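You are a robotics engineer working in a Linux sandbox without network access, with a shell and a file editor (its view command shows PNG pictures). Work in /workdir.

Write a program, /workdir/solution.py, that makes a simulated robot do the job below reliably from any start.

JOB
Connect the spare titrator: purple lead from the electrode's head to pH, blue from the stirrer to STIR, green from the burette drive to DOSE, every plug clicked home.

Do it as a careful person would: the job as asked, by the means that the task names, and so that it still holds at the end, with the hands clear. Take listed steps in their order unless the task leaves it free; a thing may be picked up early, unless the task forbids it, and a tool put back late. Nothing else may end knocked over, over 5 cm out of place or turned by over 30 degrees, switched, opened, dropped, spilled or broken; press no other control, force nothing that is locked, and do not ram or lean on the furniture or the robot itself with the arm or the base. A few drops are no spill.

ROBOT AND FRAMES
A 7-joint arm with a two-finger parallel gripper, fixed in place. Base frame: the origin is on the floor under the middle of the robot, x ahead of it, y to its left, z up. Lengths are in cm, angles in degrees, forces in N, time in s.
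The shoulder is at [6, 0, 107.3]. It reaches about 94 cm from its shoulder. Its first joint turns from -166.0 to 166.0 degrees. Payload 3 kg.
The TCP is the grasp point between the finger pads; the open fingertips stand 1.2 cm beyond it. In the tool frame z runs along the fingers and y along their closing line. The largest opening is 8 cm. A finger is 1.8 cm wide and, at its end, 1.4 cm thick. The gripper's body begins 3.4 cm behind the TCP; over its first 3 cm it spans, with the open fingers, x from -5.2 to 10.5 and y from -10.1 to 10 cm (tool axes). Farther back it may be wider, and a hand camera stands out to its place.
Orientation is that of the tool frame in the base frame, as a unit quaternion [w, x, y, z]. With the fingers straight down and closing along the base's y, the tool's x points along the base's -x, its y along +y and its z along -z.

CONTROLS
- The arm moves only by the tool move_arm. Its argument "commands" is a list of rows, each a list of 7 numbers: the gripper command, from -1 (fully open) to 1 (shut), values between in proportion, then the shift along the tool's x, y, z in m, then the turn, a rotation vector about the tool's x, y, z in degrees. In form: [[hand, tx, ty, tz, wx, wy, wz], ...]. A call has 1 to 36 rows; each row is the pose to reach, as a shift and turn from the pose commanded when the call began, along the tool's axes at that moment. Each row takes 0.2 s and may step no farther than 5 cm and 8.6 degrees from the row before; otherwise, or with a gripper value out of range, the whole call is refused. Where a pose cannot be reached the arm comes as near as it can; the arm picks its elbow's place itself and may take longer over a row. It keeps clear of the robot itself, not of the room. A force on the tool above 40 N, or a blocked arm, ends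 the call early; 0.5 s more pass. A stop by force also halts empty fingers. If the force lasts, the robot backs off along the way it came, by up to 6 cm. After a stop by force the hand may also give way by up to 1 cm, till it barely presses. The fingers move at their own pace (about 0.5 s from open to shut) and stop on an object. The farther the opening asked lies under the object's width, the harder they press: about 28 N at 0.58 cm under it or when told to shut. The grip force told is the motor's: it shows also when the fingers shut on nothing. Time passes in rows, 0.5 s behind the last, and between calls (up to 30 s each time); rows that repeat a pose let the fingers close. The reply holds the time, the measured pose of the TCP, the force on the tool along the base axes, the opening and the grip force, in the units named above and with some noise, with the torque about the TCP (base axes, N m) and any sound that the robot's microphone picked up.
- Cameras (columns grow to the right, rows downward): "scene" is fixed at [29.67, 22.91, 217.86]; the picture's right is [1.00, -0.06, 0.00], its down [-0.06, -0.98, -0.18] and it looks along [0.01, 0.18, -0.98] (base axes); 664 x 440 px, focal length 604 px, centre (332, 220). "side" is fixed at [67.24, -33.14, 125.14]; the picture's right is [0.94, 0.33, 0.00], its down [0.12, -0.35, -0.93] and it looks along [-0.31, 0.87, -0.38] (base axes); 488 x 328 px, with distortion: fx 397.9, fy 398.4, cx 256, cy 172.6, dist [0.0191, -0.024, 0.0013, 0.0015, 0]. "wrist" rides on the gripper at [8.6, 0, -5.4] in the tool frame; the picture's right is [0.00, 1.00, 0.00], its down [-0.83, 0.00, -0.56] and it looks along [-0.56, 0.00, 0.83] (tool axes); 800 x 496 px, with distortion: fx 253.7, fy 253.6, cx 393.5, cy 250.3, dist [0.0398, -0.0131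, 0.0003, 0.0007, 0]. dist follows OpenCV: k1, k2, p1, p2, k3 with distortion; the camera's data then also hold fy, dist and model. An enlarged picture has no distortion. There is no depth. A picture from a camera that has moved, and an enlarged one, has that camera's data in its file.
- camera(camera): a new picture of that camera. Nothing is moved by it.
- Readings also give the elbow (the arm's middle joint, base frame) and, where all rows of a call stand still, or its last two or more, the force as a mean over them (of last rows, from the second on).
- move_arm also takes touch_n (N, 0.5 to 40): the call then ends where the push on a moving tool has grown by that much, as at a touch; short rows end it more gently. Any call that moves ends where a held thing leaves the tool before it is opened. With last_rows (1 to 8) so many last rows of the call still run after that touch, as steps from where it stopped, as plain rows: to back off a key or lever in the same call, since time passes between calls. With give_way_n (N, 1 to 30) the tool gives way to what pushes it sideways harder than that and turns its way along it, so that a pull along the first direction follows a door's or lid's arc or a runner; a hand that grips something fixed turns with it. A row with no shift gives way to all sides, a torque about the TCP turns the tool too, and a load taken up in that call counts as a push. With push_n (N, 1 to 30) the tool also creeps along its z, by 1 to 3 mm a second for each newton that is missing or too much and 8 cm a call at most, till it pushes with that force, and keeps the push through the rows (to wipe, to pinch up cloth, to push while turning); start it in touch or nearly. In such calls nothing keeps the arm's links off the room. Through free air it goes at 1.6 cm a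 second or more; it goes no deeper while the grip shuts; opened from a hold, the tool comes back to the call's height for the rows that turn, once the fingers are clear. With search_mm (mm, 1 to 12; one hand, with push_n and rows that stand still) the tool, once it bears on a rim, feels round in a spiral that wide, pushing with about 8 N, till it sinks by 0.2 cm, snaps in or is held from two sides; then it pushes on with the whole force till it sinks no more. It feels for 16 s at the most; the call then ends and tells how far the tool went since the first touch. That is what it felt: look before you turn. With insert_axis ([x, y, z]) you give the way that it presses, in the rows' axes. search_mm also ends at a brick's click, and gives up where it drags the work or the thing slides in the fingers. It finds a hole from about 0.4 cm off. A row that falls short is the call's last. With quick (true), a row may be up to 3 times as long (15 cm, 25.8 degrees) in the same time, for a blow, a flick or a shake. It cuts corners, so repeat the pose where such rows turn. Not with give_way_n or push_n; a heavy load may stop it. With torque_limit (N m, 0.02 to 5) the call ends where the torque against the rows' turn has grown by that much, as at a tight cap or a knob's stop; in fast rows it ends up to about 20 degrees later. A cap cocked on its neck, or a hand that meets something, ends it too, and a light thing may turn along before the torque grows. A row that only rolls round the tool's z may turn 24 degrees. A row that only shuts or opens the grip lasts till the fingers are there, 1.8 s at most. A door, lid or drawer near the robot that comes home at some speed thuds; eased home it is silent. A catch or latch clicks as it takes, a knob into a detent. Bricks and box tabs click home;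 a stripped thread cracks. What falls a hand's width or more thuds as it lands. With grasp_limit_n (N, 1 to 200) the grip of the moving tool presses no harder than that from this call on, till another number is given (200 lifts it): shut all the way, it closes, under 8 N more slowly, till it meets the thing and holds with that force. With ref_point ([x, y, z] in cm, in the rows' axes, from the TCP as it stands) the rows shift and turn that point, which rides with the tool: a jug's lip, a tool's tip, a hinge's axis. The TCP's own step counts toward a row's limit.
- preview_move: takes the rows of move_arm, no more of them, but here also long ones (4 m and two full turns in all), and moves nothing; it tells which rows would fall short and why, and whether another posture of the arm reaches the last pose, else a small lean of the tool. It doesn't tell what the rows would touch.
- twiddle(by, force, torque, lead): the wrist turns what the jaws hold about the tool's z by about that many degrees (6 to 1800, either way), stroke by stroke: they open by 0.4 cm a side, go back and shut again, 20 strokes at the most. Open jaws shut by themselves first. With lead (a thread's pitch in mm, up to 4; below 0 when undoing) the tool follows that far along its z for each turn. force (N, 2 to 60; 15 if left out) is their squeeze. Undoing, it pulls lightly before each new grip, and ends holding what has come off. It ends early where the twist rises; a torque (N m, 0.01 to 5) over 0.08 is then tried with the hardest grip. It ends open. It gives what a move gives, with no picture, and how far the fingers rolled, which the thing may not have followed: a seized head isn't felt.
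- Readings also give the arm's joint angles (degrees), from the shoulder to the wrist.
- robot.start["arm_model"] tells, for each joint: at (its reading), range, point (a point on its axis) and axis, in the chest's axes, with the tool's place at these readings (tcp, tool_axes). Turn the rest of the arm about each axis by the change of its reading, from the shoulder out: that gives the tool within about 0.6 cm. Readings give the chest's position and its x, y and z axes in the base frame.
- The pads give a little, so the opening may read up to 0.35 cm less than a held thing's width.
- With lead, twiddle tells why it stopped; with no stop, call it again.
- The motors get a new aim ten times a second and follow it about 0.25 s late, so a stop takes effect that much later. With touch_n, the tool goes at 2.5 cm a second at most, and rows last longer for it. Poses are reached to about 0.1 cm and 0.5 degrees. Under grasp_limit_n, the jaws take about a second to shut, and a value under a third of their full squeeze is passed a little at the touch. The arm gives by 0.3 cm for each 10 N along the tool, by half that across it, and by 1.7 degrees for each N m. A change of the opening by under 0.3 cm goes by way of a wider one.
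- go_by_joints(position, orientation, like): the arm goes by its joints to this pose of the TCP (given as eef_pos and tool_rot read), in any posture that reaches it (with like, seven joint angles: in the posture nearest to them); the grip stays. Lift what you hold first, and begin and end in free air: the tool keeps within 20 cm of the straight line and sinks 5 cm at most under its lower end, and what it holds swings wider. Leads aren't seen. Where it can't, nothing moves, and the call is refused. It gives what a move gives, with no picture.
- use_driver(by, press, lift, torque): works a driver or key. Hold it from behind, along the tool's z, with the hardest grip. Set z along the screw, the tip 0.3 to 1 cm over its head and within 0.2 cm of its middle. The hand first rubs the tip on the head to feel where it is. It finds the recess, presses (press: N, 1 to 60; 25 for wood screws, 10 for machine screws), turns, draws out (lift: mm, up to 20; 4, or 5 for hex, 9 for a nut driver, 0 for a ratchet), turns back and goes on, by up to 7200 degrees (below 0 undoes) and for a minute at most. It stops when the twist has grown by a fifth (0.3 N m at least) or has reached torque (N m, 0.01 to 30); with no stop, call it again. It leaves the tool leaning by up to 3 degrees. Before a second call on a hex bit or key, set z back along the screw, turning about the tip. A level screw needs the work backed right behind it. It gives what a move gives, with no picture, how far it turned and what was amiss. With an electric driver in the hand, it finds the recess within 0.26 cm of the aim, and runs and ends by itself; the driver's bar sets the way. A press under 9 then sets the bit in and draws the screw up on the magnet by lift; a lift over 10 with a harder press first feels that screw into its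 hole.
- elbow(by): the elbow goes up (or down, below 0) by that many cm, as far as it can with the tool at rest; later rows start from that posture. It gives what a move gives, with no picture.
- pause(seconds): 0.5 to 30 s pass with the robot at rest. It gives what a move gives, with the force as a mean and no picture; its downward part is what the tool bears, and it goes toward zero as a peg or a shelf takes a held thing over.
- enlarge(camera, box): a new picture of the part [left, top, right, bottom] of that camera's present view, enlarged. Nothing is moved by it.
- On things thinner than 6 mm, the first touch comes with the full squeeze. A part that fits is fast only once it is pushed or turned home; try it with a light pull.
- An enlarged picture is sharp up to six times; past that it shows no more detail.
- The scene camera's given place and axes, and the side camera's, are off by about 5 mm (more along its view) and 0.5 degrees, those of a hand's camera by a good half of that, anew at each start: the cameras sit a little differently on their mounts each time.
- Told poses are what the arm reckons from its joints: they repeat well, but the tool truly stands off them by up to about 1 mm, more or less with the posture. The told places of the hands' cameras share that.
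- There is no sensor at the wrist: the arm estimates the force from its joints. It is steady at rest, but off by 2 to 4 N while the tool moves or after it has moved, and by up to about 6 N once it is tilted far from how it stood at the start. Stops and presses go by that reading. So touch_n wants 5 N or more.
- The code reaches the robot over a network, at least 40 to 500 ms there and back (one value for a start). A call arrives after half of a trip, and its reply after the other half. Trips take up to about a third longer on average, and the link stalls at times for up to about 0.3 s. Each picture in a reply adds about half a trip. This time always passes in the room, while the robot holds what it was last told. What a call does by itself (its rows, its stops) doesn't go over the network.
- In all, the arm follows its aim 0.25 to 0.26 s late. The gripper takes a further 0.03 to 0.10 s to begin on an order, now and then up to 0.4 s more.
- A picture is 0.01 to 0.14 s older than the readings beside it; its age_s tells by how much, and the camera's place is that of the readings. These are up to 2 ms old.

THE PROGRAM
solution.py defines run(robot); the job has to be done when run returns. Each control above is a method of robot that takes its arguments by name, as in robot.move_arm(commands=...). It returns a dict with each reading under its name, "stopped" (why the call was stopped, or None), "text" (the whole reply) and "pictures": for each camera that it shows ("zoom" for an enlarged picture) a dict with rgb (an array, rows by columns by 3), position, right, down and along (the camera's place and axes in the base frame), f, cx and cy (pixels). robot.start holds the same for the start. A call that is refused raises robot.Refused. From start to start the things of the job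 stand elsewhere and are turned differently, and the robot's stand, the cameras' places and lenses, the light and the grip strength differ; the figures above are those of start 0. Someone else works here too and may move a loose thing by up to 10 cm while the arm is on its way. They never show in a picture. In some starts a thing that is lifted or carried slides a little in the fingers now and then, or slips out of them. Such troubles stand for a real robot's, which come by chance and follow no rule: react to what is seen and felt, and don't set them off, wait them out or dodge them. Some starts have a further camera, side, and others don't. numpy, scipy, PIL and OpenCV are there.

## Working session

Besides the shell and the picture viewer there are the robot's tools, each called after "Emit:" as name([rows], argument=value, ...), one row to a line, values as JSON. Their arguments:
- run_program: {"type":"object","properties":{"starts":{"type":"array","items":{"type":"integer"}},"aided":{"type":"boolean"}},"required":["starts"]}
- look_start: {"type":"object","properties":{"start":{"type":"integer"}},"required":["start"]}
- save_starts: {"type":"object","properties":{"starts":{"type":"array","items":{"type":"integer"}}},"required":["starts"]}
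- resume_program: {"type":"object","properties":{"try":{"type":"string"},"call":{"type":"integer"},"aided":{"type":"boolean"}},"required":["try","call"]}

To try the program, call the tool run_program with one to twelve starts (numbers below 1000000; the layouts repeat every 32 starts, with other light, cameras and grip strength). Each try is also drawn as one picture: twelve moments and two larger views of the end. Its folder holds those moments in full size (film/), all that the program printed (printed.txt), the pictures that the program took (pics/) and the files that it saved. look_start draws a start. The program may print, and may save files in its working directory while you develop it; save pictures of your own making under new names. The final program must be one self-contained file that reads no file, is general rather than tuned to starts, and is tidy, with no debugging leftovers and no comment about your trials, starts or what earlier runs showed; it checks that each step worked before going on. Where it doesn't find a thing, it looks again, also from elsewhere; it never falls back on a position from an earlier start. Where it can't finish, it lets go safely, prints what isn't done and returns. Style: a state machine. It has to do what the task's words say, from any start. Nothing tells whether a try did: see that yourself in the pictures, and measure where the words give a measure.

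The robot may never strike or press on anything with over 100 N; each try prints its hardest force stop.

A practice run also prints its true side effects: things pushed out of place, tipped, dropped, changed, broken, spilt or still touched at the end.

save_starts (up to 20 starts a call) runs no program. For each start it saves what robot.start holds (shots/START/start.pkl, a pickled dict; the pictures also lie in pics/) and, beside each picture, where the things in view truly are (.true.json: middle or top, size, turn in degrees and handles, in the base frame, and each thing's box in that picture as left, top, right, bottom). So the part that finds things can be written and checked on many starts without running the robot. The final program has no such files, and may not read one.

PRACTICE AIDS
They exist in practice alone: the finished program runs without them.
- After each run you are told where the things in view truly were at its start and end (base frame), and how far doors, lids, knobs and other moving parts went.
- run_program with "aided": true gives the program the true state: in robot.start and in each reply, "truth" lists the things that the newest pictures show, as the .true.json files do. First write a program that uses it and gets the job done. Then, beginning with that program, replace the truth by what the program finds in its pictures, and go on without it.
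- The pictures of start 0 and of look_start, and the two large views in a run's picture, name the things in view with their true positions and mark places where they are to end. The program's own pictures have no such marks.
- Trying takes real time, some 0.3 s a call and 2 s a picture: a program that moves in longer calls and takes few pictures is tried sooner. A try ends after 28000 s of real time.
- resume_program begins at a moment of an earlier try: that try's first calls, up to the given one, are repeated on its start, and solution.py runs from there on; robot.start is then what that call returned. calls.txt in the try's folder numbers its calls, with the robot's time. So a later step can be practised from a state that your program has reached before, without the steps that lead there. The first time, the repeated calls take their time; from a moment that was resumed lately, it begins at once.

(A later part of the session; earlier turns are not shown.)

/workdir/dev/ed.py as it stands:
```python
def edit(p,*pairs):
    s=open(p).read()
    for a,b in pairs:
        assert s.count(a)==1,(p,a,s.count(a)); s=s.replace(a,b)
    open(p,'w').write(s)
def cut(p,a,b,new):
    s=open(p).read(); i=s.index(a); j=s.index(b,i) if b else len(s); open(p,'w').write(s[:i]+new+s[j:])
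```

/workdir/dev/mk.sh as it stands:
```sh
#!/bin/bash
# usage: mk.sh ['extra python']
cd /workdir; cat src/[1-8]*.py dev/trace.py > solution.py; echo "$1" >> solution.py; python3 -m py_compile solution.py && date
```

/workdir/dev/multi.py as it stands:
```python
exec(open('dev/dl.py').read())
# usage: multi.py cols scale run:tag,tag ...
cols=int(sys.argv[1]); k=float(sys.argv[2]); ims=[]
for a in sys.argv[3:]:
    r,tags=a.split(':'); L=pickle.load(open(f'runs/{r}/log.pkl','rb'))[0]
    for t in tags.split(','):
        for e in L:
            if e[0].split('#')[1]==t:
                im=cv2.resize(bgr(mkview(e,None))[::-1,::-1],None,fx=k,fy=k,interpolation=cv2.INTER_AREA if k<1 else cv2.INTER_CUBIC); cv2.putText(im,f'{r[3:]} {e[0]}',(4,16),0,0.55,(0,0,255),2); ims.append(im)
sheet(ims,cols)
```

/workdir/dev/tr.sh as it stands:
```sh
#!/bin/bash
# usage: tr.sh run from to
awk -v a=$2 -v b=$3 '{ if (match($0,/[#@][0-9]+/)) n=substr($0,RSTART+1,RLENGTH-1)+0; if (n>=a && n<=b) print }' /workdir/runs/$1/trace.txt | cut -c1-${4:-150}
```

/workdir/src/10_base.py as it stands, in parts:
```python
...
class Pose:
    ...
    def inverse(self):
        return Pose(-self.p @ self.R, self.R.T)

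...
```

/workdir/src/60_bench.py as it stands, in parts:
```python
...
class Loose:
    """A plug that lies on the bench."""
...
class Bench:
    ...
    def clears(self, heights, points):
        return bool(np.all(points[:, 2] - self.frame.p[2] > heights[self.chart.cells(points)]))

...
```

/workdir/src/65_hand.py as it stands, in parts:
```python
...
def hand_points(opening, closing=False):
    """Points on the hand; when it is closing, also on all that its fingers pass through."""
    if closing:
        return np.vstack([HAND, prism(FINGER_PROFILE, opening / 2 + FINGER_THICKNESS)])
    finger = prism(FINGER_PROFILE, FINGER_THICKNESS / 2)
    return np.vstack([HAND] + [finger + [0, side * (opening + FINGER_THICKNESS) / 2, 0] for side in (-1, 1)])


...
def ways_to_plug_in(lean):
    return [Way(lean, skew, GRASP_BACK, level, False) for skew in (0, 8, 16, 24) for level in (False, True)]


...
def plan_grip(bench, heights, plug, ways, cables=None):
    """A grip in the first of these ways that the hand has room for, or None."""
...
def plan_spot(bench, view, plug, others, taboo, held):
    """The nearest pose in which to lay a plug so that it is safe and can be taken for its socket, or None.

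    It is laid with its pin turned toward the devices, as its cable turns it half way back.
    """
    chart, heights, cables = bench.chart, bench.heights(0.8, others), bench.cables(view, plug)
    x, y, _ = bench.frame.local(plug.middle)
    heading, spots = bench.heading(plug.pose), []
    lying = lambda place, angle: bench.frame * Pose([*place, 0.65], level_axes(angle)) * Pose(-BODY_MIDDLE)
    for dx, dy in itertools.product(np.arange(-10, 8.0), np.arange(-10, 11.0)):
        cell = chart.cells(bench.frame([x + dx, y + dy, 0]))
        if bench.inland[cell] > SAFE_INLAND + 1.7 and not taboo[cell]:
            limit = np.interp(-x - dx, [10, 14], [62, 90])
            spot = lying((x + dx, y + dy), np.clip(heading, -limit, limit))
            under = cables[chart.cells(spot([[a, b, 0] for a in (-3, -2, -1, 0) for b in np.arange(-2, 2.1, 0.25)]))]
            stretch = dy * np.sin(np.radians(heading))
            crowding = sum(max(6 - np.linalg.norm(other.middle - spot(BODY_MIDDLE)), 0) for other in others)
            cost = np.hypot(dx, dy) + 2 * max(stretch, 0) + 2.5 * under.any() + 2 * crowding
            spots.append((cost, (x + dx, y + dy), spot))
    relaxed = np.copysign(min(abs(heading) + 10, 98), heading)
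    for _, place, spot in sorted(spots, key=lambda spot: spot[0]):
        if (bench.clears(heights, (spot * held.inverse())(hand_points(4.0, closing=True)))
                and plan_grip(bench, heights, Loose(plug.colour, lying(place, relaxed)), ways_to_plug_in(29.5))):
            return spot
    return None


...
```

Emit:
run_program(starts=[60,61,65,66,67,68,69,71])

```text
start 60: the program ran to its end; ended at 377 s after 241 calls; force stops 0; side effects: none; picture: runs/030_start60/film.png
truly, at the start (base frame, cm): green lead middle [54.5, 16.2, 74.3]; green plug middle [53.4, 38.6, 74.6], turned 2.0 degrees; green plug middle [55.3, -6.2, 74.6], turned -178.0 degrees; blue lead middle [59.8, 26.9, 74.4]; blue plug middle [55.8, 49.1, 74.7], turned 8.0 degrees; blue plug middle [68.7, 6.5, 74.7], turned -140.0 degrees; purple lead middle [61.9, 11.3, 74.3]; purple plug middle [61.9, 35.7, 74.7], turned 0.0 degrees; purple plug middle [60.5, -13.1, 74.7], turned 178.0 degrees
truly, at the end (base frame, cm): green lead middle [57.4, 2.1, 76.4]; green plug middle [68.7, 11.0, 78.9], turned -90.0 degrees; green plug middle [68.7, -6.5, 79.0], turned -90.0 degrees; blue lead middle [60.6, 29.3, 77.5]; blue plug middle [69.0, 38.5, 79.0], turned 88.0 degrees; blue plug middle [69.0, 16.0, 79.0], turned 92.0 degrees; purple lead middle [68.2, 31.8, 84.9]; purple plug middle [75.8, 38.5, 94.5], turned 2.0 degrees; purple plug middle [68.8, 21.0, 79.0], turned -90.0 degrees; green case middle [57.3, -28.0, 74.8], turned -96.0 degrees
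truly, parts that move: mailer left inner wall turns from 90 (shut) to 0 (open) degrees: 0 at the start, 0 to 0 on the way, 0 at the end; mailer left outer wall turns from 90 (shut) to 0 (open) degrees: 0 at the start, 0 to 0 on the way, 0 at the end; mailer left back ear turns from 90 (shut) to 0 (open) degrees: 0 at the start, 0 to 0 on the way, 0 at the end; mailer left front ear turns from 90 (shut) to 0 (open) degrees: -0 at the start, -0 to -0 on the way, -0 at the end; mailer left wall top turns from 90 (shut) to 0 (open) degrees: 0 at the start, 0 to 0 on the way, 0 at the end
 | pH@15 mvp@24 OK | head@50 OK | rrer@72 OK | STIR@91 mvb@102 mvb@117 mvb@132 mvb@147 OK | rive@173 OK | DOSE@193 OK regg@216 ins(#220 touch) rel che END cpu 30 MB 426 plugged [1, 1, 1, 1, 1, 1]

start 61: the program ran to its end; ended at 250 s after 179 calls; force stops 0; side effects: none; picture: runs/030_start61/film.png
truly, at the start (base frame, cm): green lead middle [24.7, 37.0, 74.3]; green plug middle [7.6, 51.6, 74.6], turned 49.0 degrees; green plug middle [41.5, 22.2, 74.6], turned -131.0 degrees; blue lead middle [16.4, 52.6, 74.3]; blue plug middle [-1.3, 66.5, 74.7], turned 51.0 degrees; blue plug middle [32.9, 37.5, 74.7], turned -143.0 degrees; purple lead middle [25.9, 46.2, 74.4]; purple plug middle [6.6, 59.2, 74.7], turned 78.0 degrees; purple plug middle [44.1, 30.3, 74.7], turned -125.0 degrees
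truly, at the end (base frame, cm): green lead middle [35.6, 31.5, 76.5]; green plug middle [37.3, 45.8, 79.0], turned -45.0 degrees; green plug middle [49.7, 33.4, 79.0], turned -45.0 degrees; blue lead middle [19.8, 52.7, 77.1]; blue plug middle [18.0, 65.4, 79.0], turned -45.0 degrees; blue plug middle [33.9, 49.5, 79.0], turned 135.0 degrees; purple lead middle [22.9, 61.1, 84.9]; purple plug middle [22.8, 70.2, 94.5], turned -35.0 degrees; purple plug middle [30.2, 52.9, 79.0], turned -45.0 degrees; green case middle [56.8, 10.1, 74.8], turned -51.0 degrees; tin middle [62.8, 16.1, 74.8], turned -30.0 degrees
truly, parts that move: mailer left inner wall turns from 90 (shut) to 0 (open) degrees: 0 at the start, 0 to 0 on the way, 0 at the end; mailer left wall top turns from 90 (shut) to 0 (open) degrees: 0 at the start, 0 to 0 on the way, 0 at the end; mailer left outer wall turns from 90 (shut) to 0 (open) degrees: 0 at the start, 0 to 0 on the way, 0 at the end; mailer left front ear turns from 90 (shut) to 0 (open) degrees: -0 at the start, -0 to -0 on the way, -0 at the end; mailer left back ear turns from 90 (shut) to 0 (open) degrees: 0 at the start, 0 to 0 on the way, 0 at the end
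 | pH@15 mvg@24 OK | head@50 mvp@59 OK | rrer@87 OK | STIR@107 OK | rive@126 OK | DOSE@146 OK END cpu 25 MB 426 plugged [1, 1, 1, 1, 1, 1]

start 65: the program ran to its end; ended at 301 s after 187 calls; force stops 0; side effects: none; picture: runs/030_start65/film.png
truly, at the start (base frame, cm): green lead middle [29.4, 43.1, 74.3]; green plug middle [12.5, 57.9, 74.6], turned 48.0 degrees; green plug middle [46.0, 27.9, 74.6], turned -132.0 degrees; blue lead middle [27.7, 56.7, 74.3]; blue plug middle [12.3, 73.2, 74.7], turned 41.0 degrees; blue plug middle [41.2, 38.8, 74.7], turned -154.0 degrees; purple lead middle [33.4, 41.7, 74.5]; purple plug middle [18.2, 59.5, 74.7], turned 17.0 degrees; purple plug middle [53.1, 27.9, 74.7], turned -129.0 degrees
truly, at the end (base frame, cm): green lead middle [37.7, 38.1, 76.4]; green plug middle [40.8, 49.3, 79.0], turned -45.0 degrees; green plug middle [53.2, 36.9, 79.0], turned -45.0 degrees; blue lead middle [24.6, 52.2, 76.5]; blue plug middle [21.6, 68.9, 79.0], turned -45.0 degrees; blue plug middle [37.5, 53.0, 79.0], turned -45.0 degrees; purple lead middle [26.2, 66.4, 85.6]; purple plug middle [26.4, 73.7, 94.5], turned 19.0 degrees; purple plug middle [33.8, 56.4, 78.9], turned -45.0 degrees; green case middle [60.3, 13.6, 74.8], turned -51.0 degrees; tin middle [66.3, 19.7, 74.8], turned -30.0 degrees
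truly, parts that move: mailer left inner wall turns from 90 (shut) to 0 (open) degrees: 0 at the start, 0 to 0 on the way, 0 at the end; mailer left wall top turns from 90 (shut) to 0 (open) degrees: 0 at the start, 0 to 0 on the way, 0 at the end; mailer left outer wall turns from 90 (shut) to 0 (open) degrees: 0 at the start, 0 to 0 on the way, 0 at the end; mailer left back ear turns from 90 (shut) to 0 (open) degrees: 0 at the start, 0 to 0 on the way, 0 at the end; mailer left front ear turns from 90 (shut) to 0 (open) degrees: -0 at the start, -0 to -0 on the way, -0 at the end
 | pH@15 mvp@24 OK | head@50 OK | rrer@72 rakb@74 mvb@88 OK | STIR@114 OK | rive@134 OK | DOSE@154 OK END cpu 25 MB 426 plugged [1, 1, 1, 1, 1, 1]

start 66: the program ran to its end; ended at 326 s after 202 calls; force stops 0; side effects: none; picture: runs/030_start66/film.png
truly, at the start (base frame, cm): green lead middle [33.6, 40.7, 74.3]; green plug middle [17.8, 56.7, 74.6], turned 44.0 degrees; green plug middle [49.0, 24.4, 74.6], turned -136.0 degrees; blue lead middle [36.4, 50.7, 74.4]; blue plug middle [24.8, 70.0, 74.7], turned 36.0 degrees; blue plug middle [41.8, 29.4, 74.7], turned -180.0 degrees; purple lead middle [39.6, 45.4, 74.3]; purple plug middle [23.7, 64.0, 74.7], turned 40.0 degrees; purple plug middle [55.0, 26.4, 74.7], turned -141.0 degrees; white flask middle [62.0, 7.2, 74.9], turned -37.0 degrees
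truly, at the end (base frame, cm): green lead middle [46.2, 35.0, 76.5]; green plug middle [47.9, 49.3, 79.0], turned -45.0 degrees; green plug middle [60.3, 36.9, 79.0], turned -45.0 degrees; blue lead middle [31.0, 55.1, 77.4]; blue plug middle [28.6, 69.0, 79.0], turned 134.0 degrees; blue plug middle [44.5, 53.0, 78.9], turned 152.0 degrees; purple lead middle [32.9, 64.6, 85.0]; purple plug middle [33.4, 73.8, 94.5], turned 17.0 degrees; purple plug middle [40.8, 56.4, 79.0], turned -45.0 degrees; green case middle [67.4, 13.7, 74.8], turned -51.0 degrees; tin middle [73.4, 19.7, 74.8], turned -30.0 degrees
truly, parts that move: mailer left inner wall turns from 90 (shut) to 0 (open) degrees: 0 at the start, 0 to 0 on the way, 0 at the end; mailer left wall top turns from 90 (shut) to 0 (open) degrees: 0 at the start, 0 to 0 on the way, 0 at the end; mailer left outer wall turns from 90 (shut) to 0 (open) degrees: 0 at the start, 0 to 0 on the way, 0 at the end; mailer left front ear turns from 90 (shut) to 0 (open) degrees: -0 at the start, -0 to -0 on the way, -0 at the end; mailer left back ear turns from 90 (shut) to 0 (open) degrees: 0 at the start, 0 to 0 on the way, 0 at the end
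 | pH@15 mvb@24 OK | head@49 OK | rrer@75 rakb@77 rakb@84 OK | STIR@108 loc mea gra car aim putb@120 layb@120 rakb@127 OK | rive@151 loc mea gra car aim ins(#165 touch;feel;snap) rel che | DOSE@170 OK END cpu 31 MB 426 plugged [1, 1, 1, 1, 1, 1]

start 67: the program ran to its end; ended at 294 s after 198 calls; force stops 0; side effects: none; picture: runs/030_start67/film.png
truly, at the start (base frame, cm): green lead middle [39.7, 43.3, 74.3]; green plug middle [23.0, 58.3, 74.6], turned 48.0 degrees; green plug middle [56.2, 28.1, 74.6], turned -132.0 degrees; blue lead middle [43.6, 52.5, 74.6]; blue plug middle [25.7, 66.5, 74.7], turned -126.0 degrees; blue plug middle [62.6, 40.1, 74.7], turned 58.0 degrees; purple lead middle [50.7, 45.4, 74.5]; purple plug middle [35.0, 64.2, 74.7], turned -136.0 degrees; purple plug middle [67.9, 28.6, 74.7], turned 55.0 degrees
truly, at the end (base frame, cm): green lead middle [53.3, 35.0, 76.5]; green plug middle [55.0, 49.3, 79.0], turned -45.0 degrees; green plug middle [67.4, 36.9, 79.0], turned -45.0 degrees; blue lead middle [36.2, 53.7, 76.2]; blue plug middle [35.7, 68.9, 79.0], turned 135.0 degrees; blue plug middle [51.6, 53.0, 78.9], turned 136.0 degrees; purple lead middle [40.2, 62.6, 88.4]; purple plug middle [40.5, 73.7, 94.5], turned -111.0 degrees; purple plug middle [47.9, 56.4, 79.0], turned 135.0 degrees; green case middle [74.5, 13.6, 74.8], turned -51.0 degrees; tin middle [80.5, 19.7, 74.8], turned -30.0 degrees
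truly, parts that move: mailer left inner wall turns from 90 (shut) to 0 (open) degrees: 0 at the start, 0 to 0 on the way, 0 at the end; mailer left outer wall turns from 90 (shut) to 0 (open) degrees: 0 at the start, 0 to 0 on the way, 0 at the end; mailer left back ear turns from 90 (shut) to 0 (open) degrees: 0 at the start, 0 to 0 on the way, 0 at the end; mailer left front ear turns from 90 (shut) to 0 (open) degrees: -0 at the start, -0 to -0 on the way, -0 at the end; mailer left wall top turns from 90 (shut) to 0 (open) degrees: 0 at the start, 0 to 0 on the way, 0 at the end
 | pH@15 mvp@24 OK | head@49 mvp@58 OK | rrer@88 OK | STIR@108 mvb@117 OK | rive@143 OK | DOSE@163 OK END cpu 27 MB 426 plugged [1, 1, 1, 1, 1, 1]

start 68: the program ran to its end; ended at 330 s after 195 calls; force stops 0; side effects: none; picture: runs/030_start68/film.png
truly, at the start (base frame, cm): green lead middle [38.4, 34.0, 74.3]; green plug middle [21.8, 49.1, 74.6], turned 47.0 degrees; green plug middle [54.7, 18.5, 74.6], turned -133.0 degrees; blue lead middle [32.7, 52.3, 74.3]; blue plug middle [19.3, 70.6, 74.7], turned 35.0 degrees; blue plug middle [45.7, 33.7, 74.7], turned -145.0 degrees; purple lead middle [42.9, 41.1, 74.3]; purple plug middle [27.1, 59.7, 74.7], turned 40.0 degrees; purple plug middle [58.4, 22.1, 74.7], turned -140.0 degrees
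truly, at the end (base frame, cm): green lead middle [44.9, 30.4, 76.3]; green plug middle [47.9, 42.3, 79.0], turned -45.0 degrees; green plug middle [60.3, 29.9, 79.0], turned -45.0 degrees; blue lead middle [32.7, 44.7, 77.0]; blue plug middle [28.7, 61.8, 79.0], turned -44.0 degrees; blue plug middle [44.5, 45.9, 79.0], turned -45.0 degrees; purple lead middle [33.4, 57.9, 85.6]; purple plug middle [33.4, 66.7, 94.5], turned -18.0 degrees; purple plug middle [40.8, 49.3, 79.0], turned -45.0 degrees; green case middle [67.4, 6.6, 74.8], turned -51.0 degrees; tin middle [73.4, 12.6, 74.8], turned -30.0 degrees
truly, parts that move: mailer left inner wall turns from 90 (shut) to 0 (open) degrees: 0 at the start, 0 to 0 on the way, 0 at the end; mailer left wall top turns from 90 (shut) to 0 (open) degrees: 0 at the start, 0 to 0 on the way, 0 at the end; mailer left outer wall turns from 90 (shut) to 0 (open) degrees: 0 at the start, 0 to 0 on the way, 0 at the end; mailer left back ear turns from 90 (shut) to 0 (open) degrees: 0 at the start, 0 to 0 on the way, 0 at the end; mailer left front ear turns from 90 (shut) to 0 (open) degrees: -0 at the start, -0 to -0 on the way, -0 at the end
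 | pH@15 mvp@24 OK | head@50 mvp@60 OK | rrer@88 rakb@90(#93 touch) rakb@97 OK | STIR@122 OK | rive@142 OK | DOSE@162 OK END cpu 30 MB 426 plugged [1, 1, 1, 1, 1, 1]

start 69: the program ran to its end; ended at 307 s after 205 calls; force stops 0; side effects: none; picture: runs/030_start69/film.png
truly, at the start (base frame, cm): green lead middle [36.6, 28.1, 74.3]; green plug middle [20.1, 43.3, 74.7], turned 47.0 degrees; green plug middle [52.9, 12.7, 74.6], turned -133.0 degrees; blue lead middle [26.9, 37.2, 74.3]; blue plug middle [13.0, 55.2, 74.7], turned 37.0 degrees; blue plug middle [40.4, 19.0, 74.7], turned -143.0 degrees; purple lead middle [33.4, 46.5, 74.3]; purple plug middle [16.4, 64.1, 74.7], turned 43.0 degrees; purple plug middle [50.1, 28.6, 74.7], turned -137.0 degrees
truly, at the end (base frame, cm): green lead middle [41.3, 27.4, 76.3]; green plug middle [44.4, 38.7, 79.0], turned -45.0 degrees; green plug middle [56.7, 26.4, 79.0], turned -45.0 degrees; blue lead middle [28.2, 41.6, 76.3]; blue plug middle [25.1, 58.3, 79.0], turned -45.0 degrees; blue plug middle [41.0, 42.4, 79.0], turned -45.0 degrees; purple lead middle [30.1, 53.8, 86.4]; purple plug middle [29.9, 63.2, 94.5], turned -132.0 degrees; purple plug middle [37.3, 45.8, 79.0], turned -45.0 degrees; green case middle [63.9, 3.1, 74.8], turned -51.0 degrees
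truly, parts that move: mailer left inner wall turns from 90 (shut) to 0 (open) degrees: 0 at the start, 0 to 0 on the way, 0 at the end; mailer left wall top turns from 90 (shut) to 0 (open) degrees: 0 at the start, 0 to 0 on the way, 0 at the end; mailer left outer wall turns from 90 (shut) to 0 (open) degrees: 0 at the start, 0 to 0 on the way, 0 at the end; mailer left front ear turns from 90 (shut) to 0 (open) degrees: -0 at the start, -0 to -0 on the way, -0 at the end; mailer left back ear turns from 90 (shut) to 0 (open) degrees: 0 at the start, 0 to 0 on the way, 0 at the end
 | pH@15 rakp@17 mvp@31 OK | head@57 mvp@66 mvg@81 OK | rrer@109 OK | STIR@129 loc mea gra(#134 short;JOINTS) car aim INS rel che | rive@152 OK | DOSE@172 OK END cpu 26 MB 426 plugged [1, 1, 1, 1, 1, 1]

start 71: the program ran to its end; ended at 330 s after 222 calls; force stops 0; side effects: none; picture: runs/030_start71/film.png
truly, at the start (base frame, cm): green lead middle [43.7, 39.0, 74.3]; green plug middle [27.2, 54.3, 74.6], turned 47.0 degrees; green plug middle [59.8, 23.4, 74.6], turned -134.0 degrees; blue lead middle [42.1, 59.6, 74.3]; blue plug middle [25.1, 74.2, 74.7], turned 52.0 degrees; blue plug middle [59.9, 45.8, 74.7], turned -127.0 degrees; purple lead middle [51.4, 50.1, 74.4]; purple plug middle [29.8, 59.2, 74.7], turned 84.0 degrees; purple plug middle [69.4, 33.9, 74.7], turned -134.0 degrees
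truly, at the end (base frame, cm): green lead middle [53.3, 35.1, 76.5]; green plug middle [55.0, 49.3, 79.0], turned -45.0 degrees; green plug middle [67.4, 36.9, 79.0], turned -45.0 degrees; blue lead middle [35.9, 53.2, 76.5]; blue plug middle [35.7, 68.9, 79.0], turned -45.0 degrees; blue plug middle [51.6, 53.0, 79.0], turned -45.0 degrees; purple lead middle [40.9, 65.9, 86.0]; purple plug middle [40.5, 73.7, 94.5], turned -95.0 degrees; purple plug middle [47.9, 56.4, 78.9], turned -45.0 degrees; green case middle [74.5, 13.6, 74.8], turned -51.0 degrees; tin middle [80.5, 19.7, 74.8], turned -30.0 degrees
truly, parts that move: mailer left inner wall turns from 90 (shut) to 0 (open) degrees: 0 at the start, 0 to 0 on the way, 0 at the end; mailer left wall top turns from 90 (shut) to 0 (open) degrees: 0 at the start, 0 to 0 on the way, 0 at the end; mailer left outer wall turns from 90 (shut) to 0 (open) degrees: 0 at the start, 0 to 0 on the way, 0 at the end; mailer left back ear turns from 90 (shut) to 0 (open) degrees: 0 at the start, 0 to 0 on the way, 0 at the end; mailer left front ear turns from 90 (shut) to 0 (open) degrees: -0 at the start, -0 to -0 on the way, -0 at the end
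 | pH@15 rakp@17 rakp@24 mvp@38 OK | head@63 OK | rrer@85 mvb@94 OK | STIR@120 mvb@129 mvg@144 OK | rive@169 OK | DOSE@189 OK END cpu 30 MB 426 plugged [1, 1, 1, 1, 1, 1]
```

```bash
cd /workdir; dev/tr.sh 030_start60 91 165 150 | grep -v "^   #" | cut -c1-110; dev/tr.sh 030_start60 203 226 100; python3 dev/multi.py 3 0.53 030_start60:93,104,110,119,125,134,140,149,155
```

```text
choose @91 the stirrer 
locate @91 STIR 
measure @93 STIR blue u-11.61 v7.24 z0.65 h-106
     fit_lying_plug u-11.45 v7.42 z0.65 h-106 dip -0.0 seen 0.92
grasp @96 STIR 
     fit_lying_plug u-11.43 v7.35 z0.84 h-107 dip -0.2 seen 0.88
lay_down @102 STIR 
     plan_spot blue u-11.43 v7.35 z0.84 h-107 -> u-6.48 v12.73 z0.65 h-82
locate @108 STIR 
measure @110 STIR blue u-7.61 v13.94 z0.65 h-130
     fit_lying_plug u-7.73 v13.97 z0.66 h-130 dip -0.1 seen 0.86
grasp @112 STIR 
     fit_lying_plug u-7.65 v13.92 z0.86 h-130 dip 0.0 seen 0.98
lay_down @117 STIR 
     plan_spot blue u-7.65 v13.92 z0.86 h-130 -> u-7.90 v10.41 z0.65 h-69
locate @123 STIR 
measure @125 STIR blue u-8.76 v11.82 z0.65 h-119
     fit_lying_plug u-8.85 v11.88 z0.65 h-119 dip 0.0 seen 0.94
grasp @127 STIR 
     fit_lying_plug u-8.77 v11.87 z0.85 h-119 dip 0.2 seen 0.98
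lay_down @132 STIR 
     plan_spot blue u-8.77 v11.87 z0.85 h-119 -> u-6.87 v10.63 z0.65 h-70
locate @138 STIR 
measure @140 STIR blue u-8.15 v12.22 z0.65 h-121
     fit_lying_plug u-8.27 v12.25 z0.65 h-121 dip -0.0 seen 0.90
grasp @142 STIR 
     fit_lying_plug u-8.19 v12.23 z0.85 h-121 dip 0.2 seen 0.98
lay_down @147 STIR 
     plan_spot blue u-8.19 v12.23 z0.85 h-121 -> u-6.37 v12.19 z0.65 h-79
locate @153 STIR 
measure @155 STIR blue u-7.31 v13.71 z0.65 h-127
     fit_lying_plug u-7.35 v13.79 z0.65 h-127 dip 0.0 seen 0.92
grasp @157 STIR 
     fit_lying_plug u-7.28 v13.75 z0.84 h-126 dip 0.3 seen 0.94
carry @162 STIR 
aim @163 STIR 
     fit_held_plug [-0.08, -0.02, -0.02] [0.0, -0.2, -0.9]
     refit_socket [0.02, -0.01, 0.1] [0.0, 0.0, 0.0]
   #203 t323 move 18 u-5.05 v4.86 z10.07 h0 F [-2, 2, 2] w 1.6 [26, 30, -9, 130, 34, -9, -16]   
aim @203 DOSE 
     fit_held_plug [0.23, 0.0, 0.11] [0.0, -6.6, 0.0]
     refit_socket [-0.01, -0.03, 0.06] [0.0, 0.0, 0.0]
   #206 t326 move 4 u-5.04 v4.05 z5.82 h-0 F [-3, 3, 0] w 1.6 [24, 36, -7, 126, 34, -8, -15]   
insert @206 DOSE 
   #207 t327 move 3 u-5.07 v3.31 z5.86 h-0 F [-4, 2, 0] w 1.6 [25, 37, -8, 124, 34, -7, -15]   
   #208 t330 move 12 u-5.01 v2.51 z5.81 h-0 F [-4, 2, -1] w 1.6 [24, 38, -8, 123, 33, -7, -15] snap 
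release @208 DOSE 
   #209 t332 move 2 u-5.02 v2.54 z5.83 h-0 F [-5, 2, 1] w 3.2 [25, 38, -8, 123, 33, -7, -15]   
   #210 t333 move 2 u-5.01 v2.92 z11.39 h-0 F [-1, 2, 0] w 3.2 [33, 30, -18, 126, 32, -1, -12]   
choose @210 DOSE 
check @210 DOSE 
   #211 t335 move 7 u-14.16 v3.94 z26.91 h0 F [-1, 2, 0] w 3.2 [43, 18, -44, 110, 15, 58, -8]   
     refit_socket [0.06, 0.02, 0.08] [0.0, 0.0, 0.0]
     fit_seated_plug green [-0.15, 0.01, -0.0] [3.0, -0.5, 1.1]
   #213 t337 move 4 u2.05 v4.01 z27.01 h-0 F [-1, 2, 0] w 3.2 [53, 22, -40, 105, 16, 59, 7]   
     refit_socket [-0.01, 0.02, -0.02] [0.0, 0.0, 0.0]
     fit_seated_plug green [-0.17, 0.04, -0.01] [-2.7, 0.3, -0.6]
   #215 t339 move 2 u-4.87 v4.06 z26.95 h0 F [-2, 0, 0] w 3.2 [50, 19, -43, 108, 16, 58, 0]   
     refit_socket [-0.0, -0.02, 0.02] [0.0, 0.0, 0.0]
     fit_seated_plug green [-0.08, 0.01, -0.01] [-0.8, -0.2, -0.0]
regrip @216 DOSE 
   #217 t342 move 7 u-5.05 v3.26 z11.30 h0 F [-4, 2, 1] w 3.2 [26, 30, -10, 129, 28, -10, -11]   
   #218 t344 move 10 u-4.96 v2.89 z5.87 h0 F [-4, 3, 2] w 3.2 [20, 38, -4, 125, 26, -15, -10]   
   #219 t346 move 2 u-4.97 v2.91 z5.87 h0 F [-3, 2, 2] w 1.6 [20, 38, -4, 125, 26, -15, -10]   
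insert @219 DOSE 
   #220 t348 move 8 u-4.99 v2.89 z5.90 h0 F [-7, 2, 1] w 1.6 [21, 38, -5, 125, 26, -14, -10]  stoppe
release @220 DOSE 
   #221 t349 move 2 u-4.97 v2.84 z5.93 h0 F [-4, 3, 1] w 3.2 [20, 38, -4, 125, 26, -14, -10]   
   #222 t351 move 2 u-5.01 v3.23 z11.48 h0 F [-3, 1, 1] w 3.2 [27, 29, -11, 129, 28, -8, -10]   
choose @222 DOSE 
check @222 DOSE 
   #223 t353 move 7 u-13.99 v4.08 z27.04 h-0 F [0, 1, 2] w 3.2 [45, 18, -46, 111, 15, 57, -8]   
     refit_socket [0.02, -0.03, 0.04] [0.0, 0.0, 0.0]
     fit_seated_plug green [-0.15, 0.02, 0.0] [2.7, 0.3, 0.8]
   #225 t355 move 4 u2.01 v4.05 z26.90 h0 F [-1, 1, 1] w 3.2 [54, 22, -41, 104, 16, 60, 6]   
     refit_socket [0.01, 0.03, 0.03] [0.0, 0.0, 0.0]
     fit_seated_plug green [-0.05, 0.03, -0.03] [-1.7, -1.2, -0.4]
choose @226 DOSE 
inspect @226 DOSE 
choose @226 DOSE 
check @226 DOSE 
```

View /workdir/view/a.png

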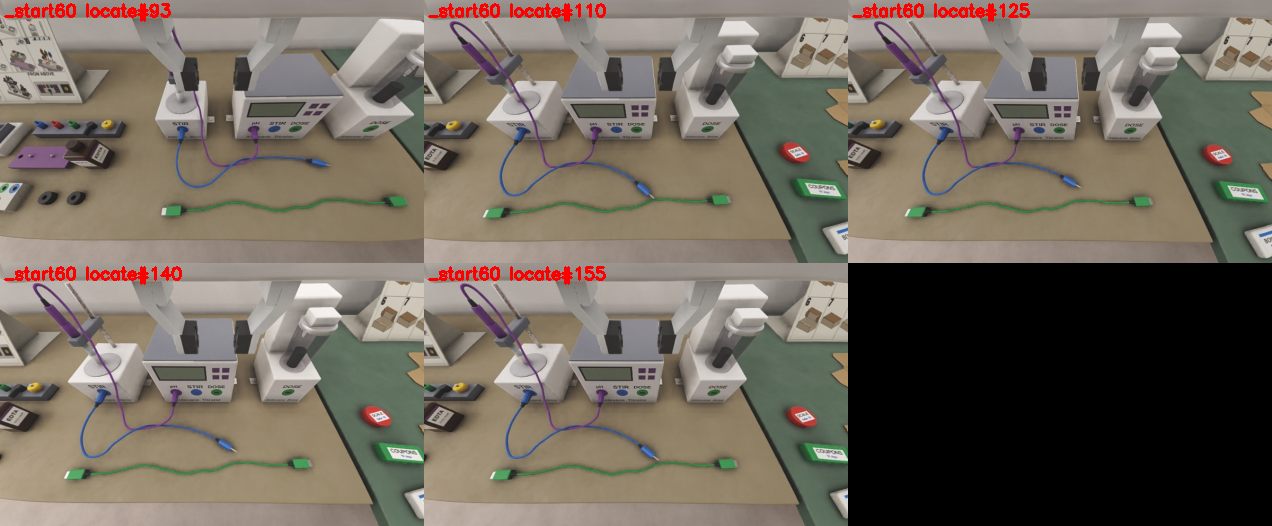

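```bash
cd /workdir; cat > /tmp/e2.py <<'EOF'
exec(open('dev/ed.py').read())
edit('src/65_hand.py',
("""            cost = np.hypot(dx, dy) + 2 * max(stretch, 0) + 2.5 * under.any() + 2 * crowding
""","""            cost = np.hypot(dx, dy) + max(2 * stretch, -0.3 * stretch) + 2.5 * under.any() + 2 * crowding
"""),
("""    relaxed = np.copysign(min(abs(heading) + 10, 98), heading)
    for _, place, spot in sorted(spots, key=lambda spot: spot[0]):
        if (bench.clears(heights, (spot * held.inverse())(hand_points(4.0, closing=True)))
                and plan_grip(bench, heights, Loose(plug.colour, lying(place, relaxed)), ways_to_plug_in(29.5))):
            return spot
    return None
""","""
    def takeable(place, limit):
        swung = lying(place, np.copysign(min(abs(heading) + 10, limit), heading))
        return plan_grip(bench, heights, Loose(plug.colour, swung), ways_to_plug_in(29.5))

    nearest, most = None, np.inf
    for cost, place, spot in sorted(spots, key=lambda spot: spot[0]):
        if cost > most:
            break
        if bench.clears(heights, (spot * held.inverse())(hand_points(4.0, closing=True))) and takeable(place, 98):
            if takeable(place, 125):
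                return spot
            if nearest is None:
                nearest, most = spot, cost + 4
    return nearest
"""),
("""    It is laid with its pin turned toward the devices, as its cable turns it half way back.
""","""    It is laid with its pin turned toward the devices, and with room for its cable to swing it back.
"""))
EOF
python3 /tmp/e2.py; python3 dev/t_rake.py 030_start60:93:3 030_start60:110:3 030_start60:125:3 030_start60:140:3 027_start35:43:1 030_start61:52:1 030_start67:51:1 030_start68:52:1 030_start69:59:1; grep -h plan_spot runs/030_start6[1789]/trace.txt
```

```text
030_start60:93:3 measure blue u-11.6 v7.2 h-106 grip u-10.4 v6.9 h34 z1.44 op 3.8 spot u-7.7 v12.6 h-82 0.7s
030_start60:110:3 measure blue u-7.6 v13.9 h-130 grip u-6.3 v12.9 h-115 z1.66 op 2.4 spot u-5.0 v14.0 h-90 0.8s
030_start60:125:3 measure blue u-8.8 v11.8 h-119 grip u-7.3 v11.0 h-89 z1.44 op 3.1 spot u-7.9 v12.9 h-84 0.7s
030_start60:140:3 measure blue u-8.2 v12.2 h-121 grip u-6.7 v11.3 h-91 z1.44 op 3.1 spot u-6.4 v13.3 h-86 1.0s
027_start35:43:1 measure purple u18.6 v8.7 h111 grip u17.0 v8.1 h63 z1.79 op 4.5 spot u18.7 v13.0 h84 1.0s
030_start61:52:1 measure purple u25.3 v15.3 h99 grip u23.6 v15.0 h99 z1.75 op 1.9 spot u25.3 v11.7 h76 0.8s
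030_start67:51:1 measure purple u19.2 v7.7 h95 grip u17.5 v7.6 h55 z1.76 op 3.8 spot u19.2 v12.3 h80 0.7s
030_start68:52:1 measure purple u27.0 v5.1 h105 grip u25.8 v4.8 h-45 z1.73 op 3.1 spot u27.1 v12.5 h81 0.8s
030_start69:59:1 measure purple u31.0 v4.0 h76 grip u29.3 v4.4 h21 z1.52 op 5.4 spot u22.8 v8.7 h62 0.8s
     plan_spot green u21.61 v18.59 z0.74 h94 -> u21.61 v16.50 z0.65 h90
     plan_spot purple u25.13 v15.24 z0.80 h99 -> u25.05 v10.46 z0.65 h69
     plan_spot purple u-30.38 v6.80 z0.71 h-80 -> u-29.31 v10.54 z0.65 h-69
     plan_spot purple u19.08 v7.77 z0.75 h95 -> u18.91 v8.94 z0.65 h62
     plan_spot blue u-12.35 v4.60 z0.77 h-72 -> u-12.25 v9.38 z0.65 h-62
     plan_spot purple u-28.15 v8.49 z0.75 h-95 -> u-20.01 v9.70 z0.65 h-64
     plan_spot purple u26.94 v5.20 z0.65 h106 -> u26.98 v12.56 z0.65 h81
     plan_spot purple u-17.67 v7.76 z0.83 h-84 -> u-17.57 v10.37 z0.65 h-68
     plan_spot purple u30.79 v4.13 z0.81 h77 -> u22.66 v8.77 z0.65 h62
     plan_spot green u15.08 v20.68 z0.72 h121 -> u15.29 v15.91 z0.65 h90
```

```bash
cd /workdir; dev/mk.sh
```

```text
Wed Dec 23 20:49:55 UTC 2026
```

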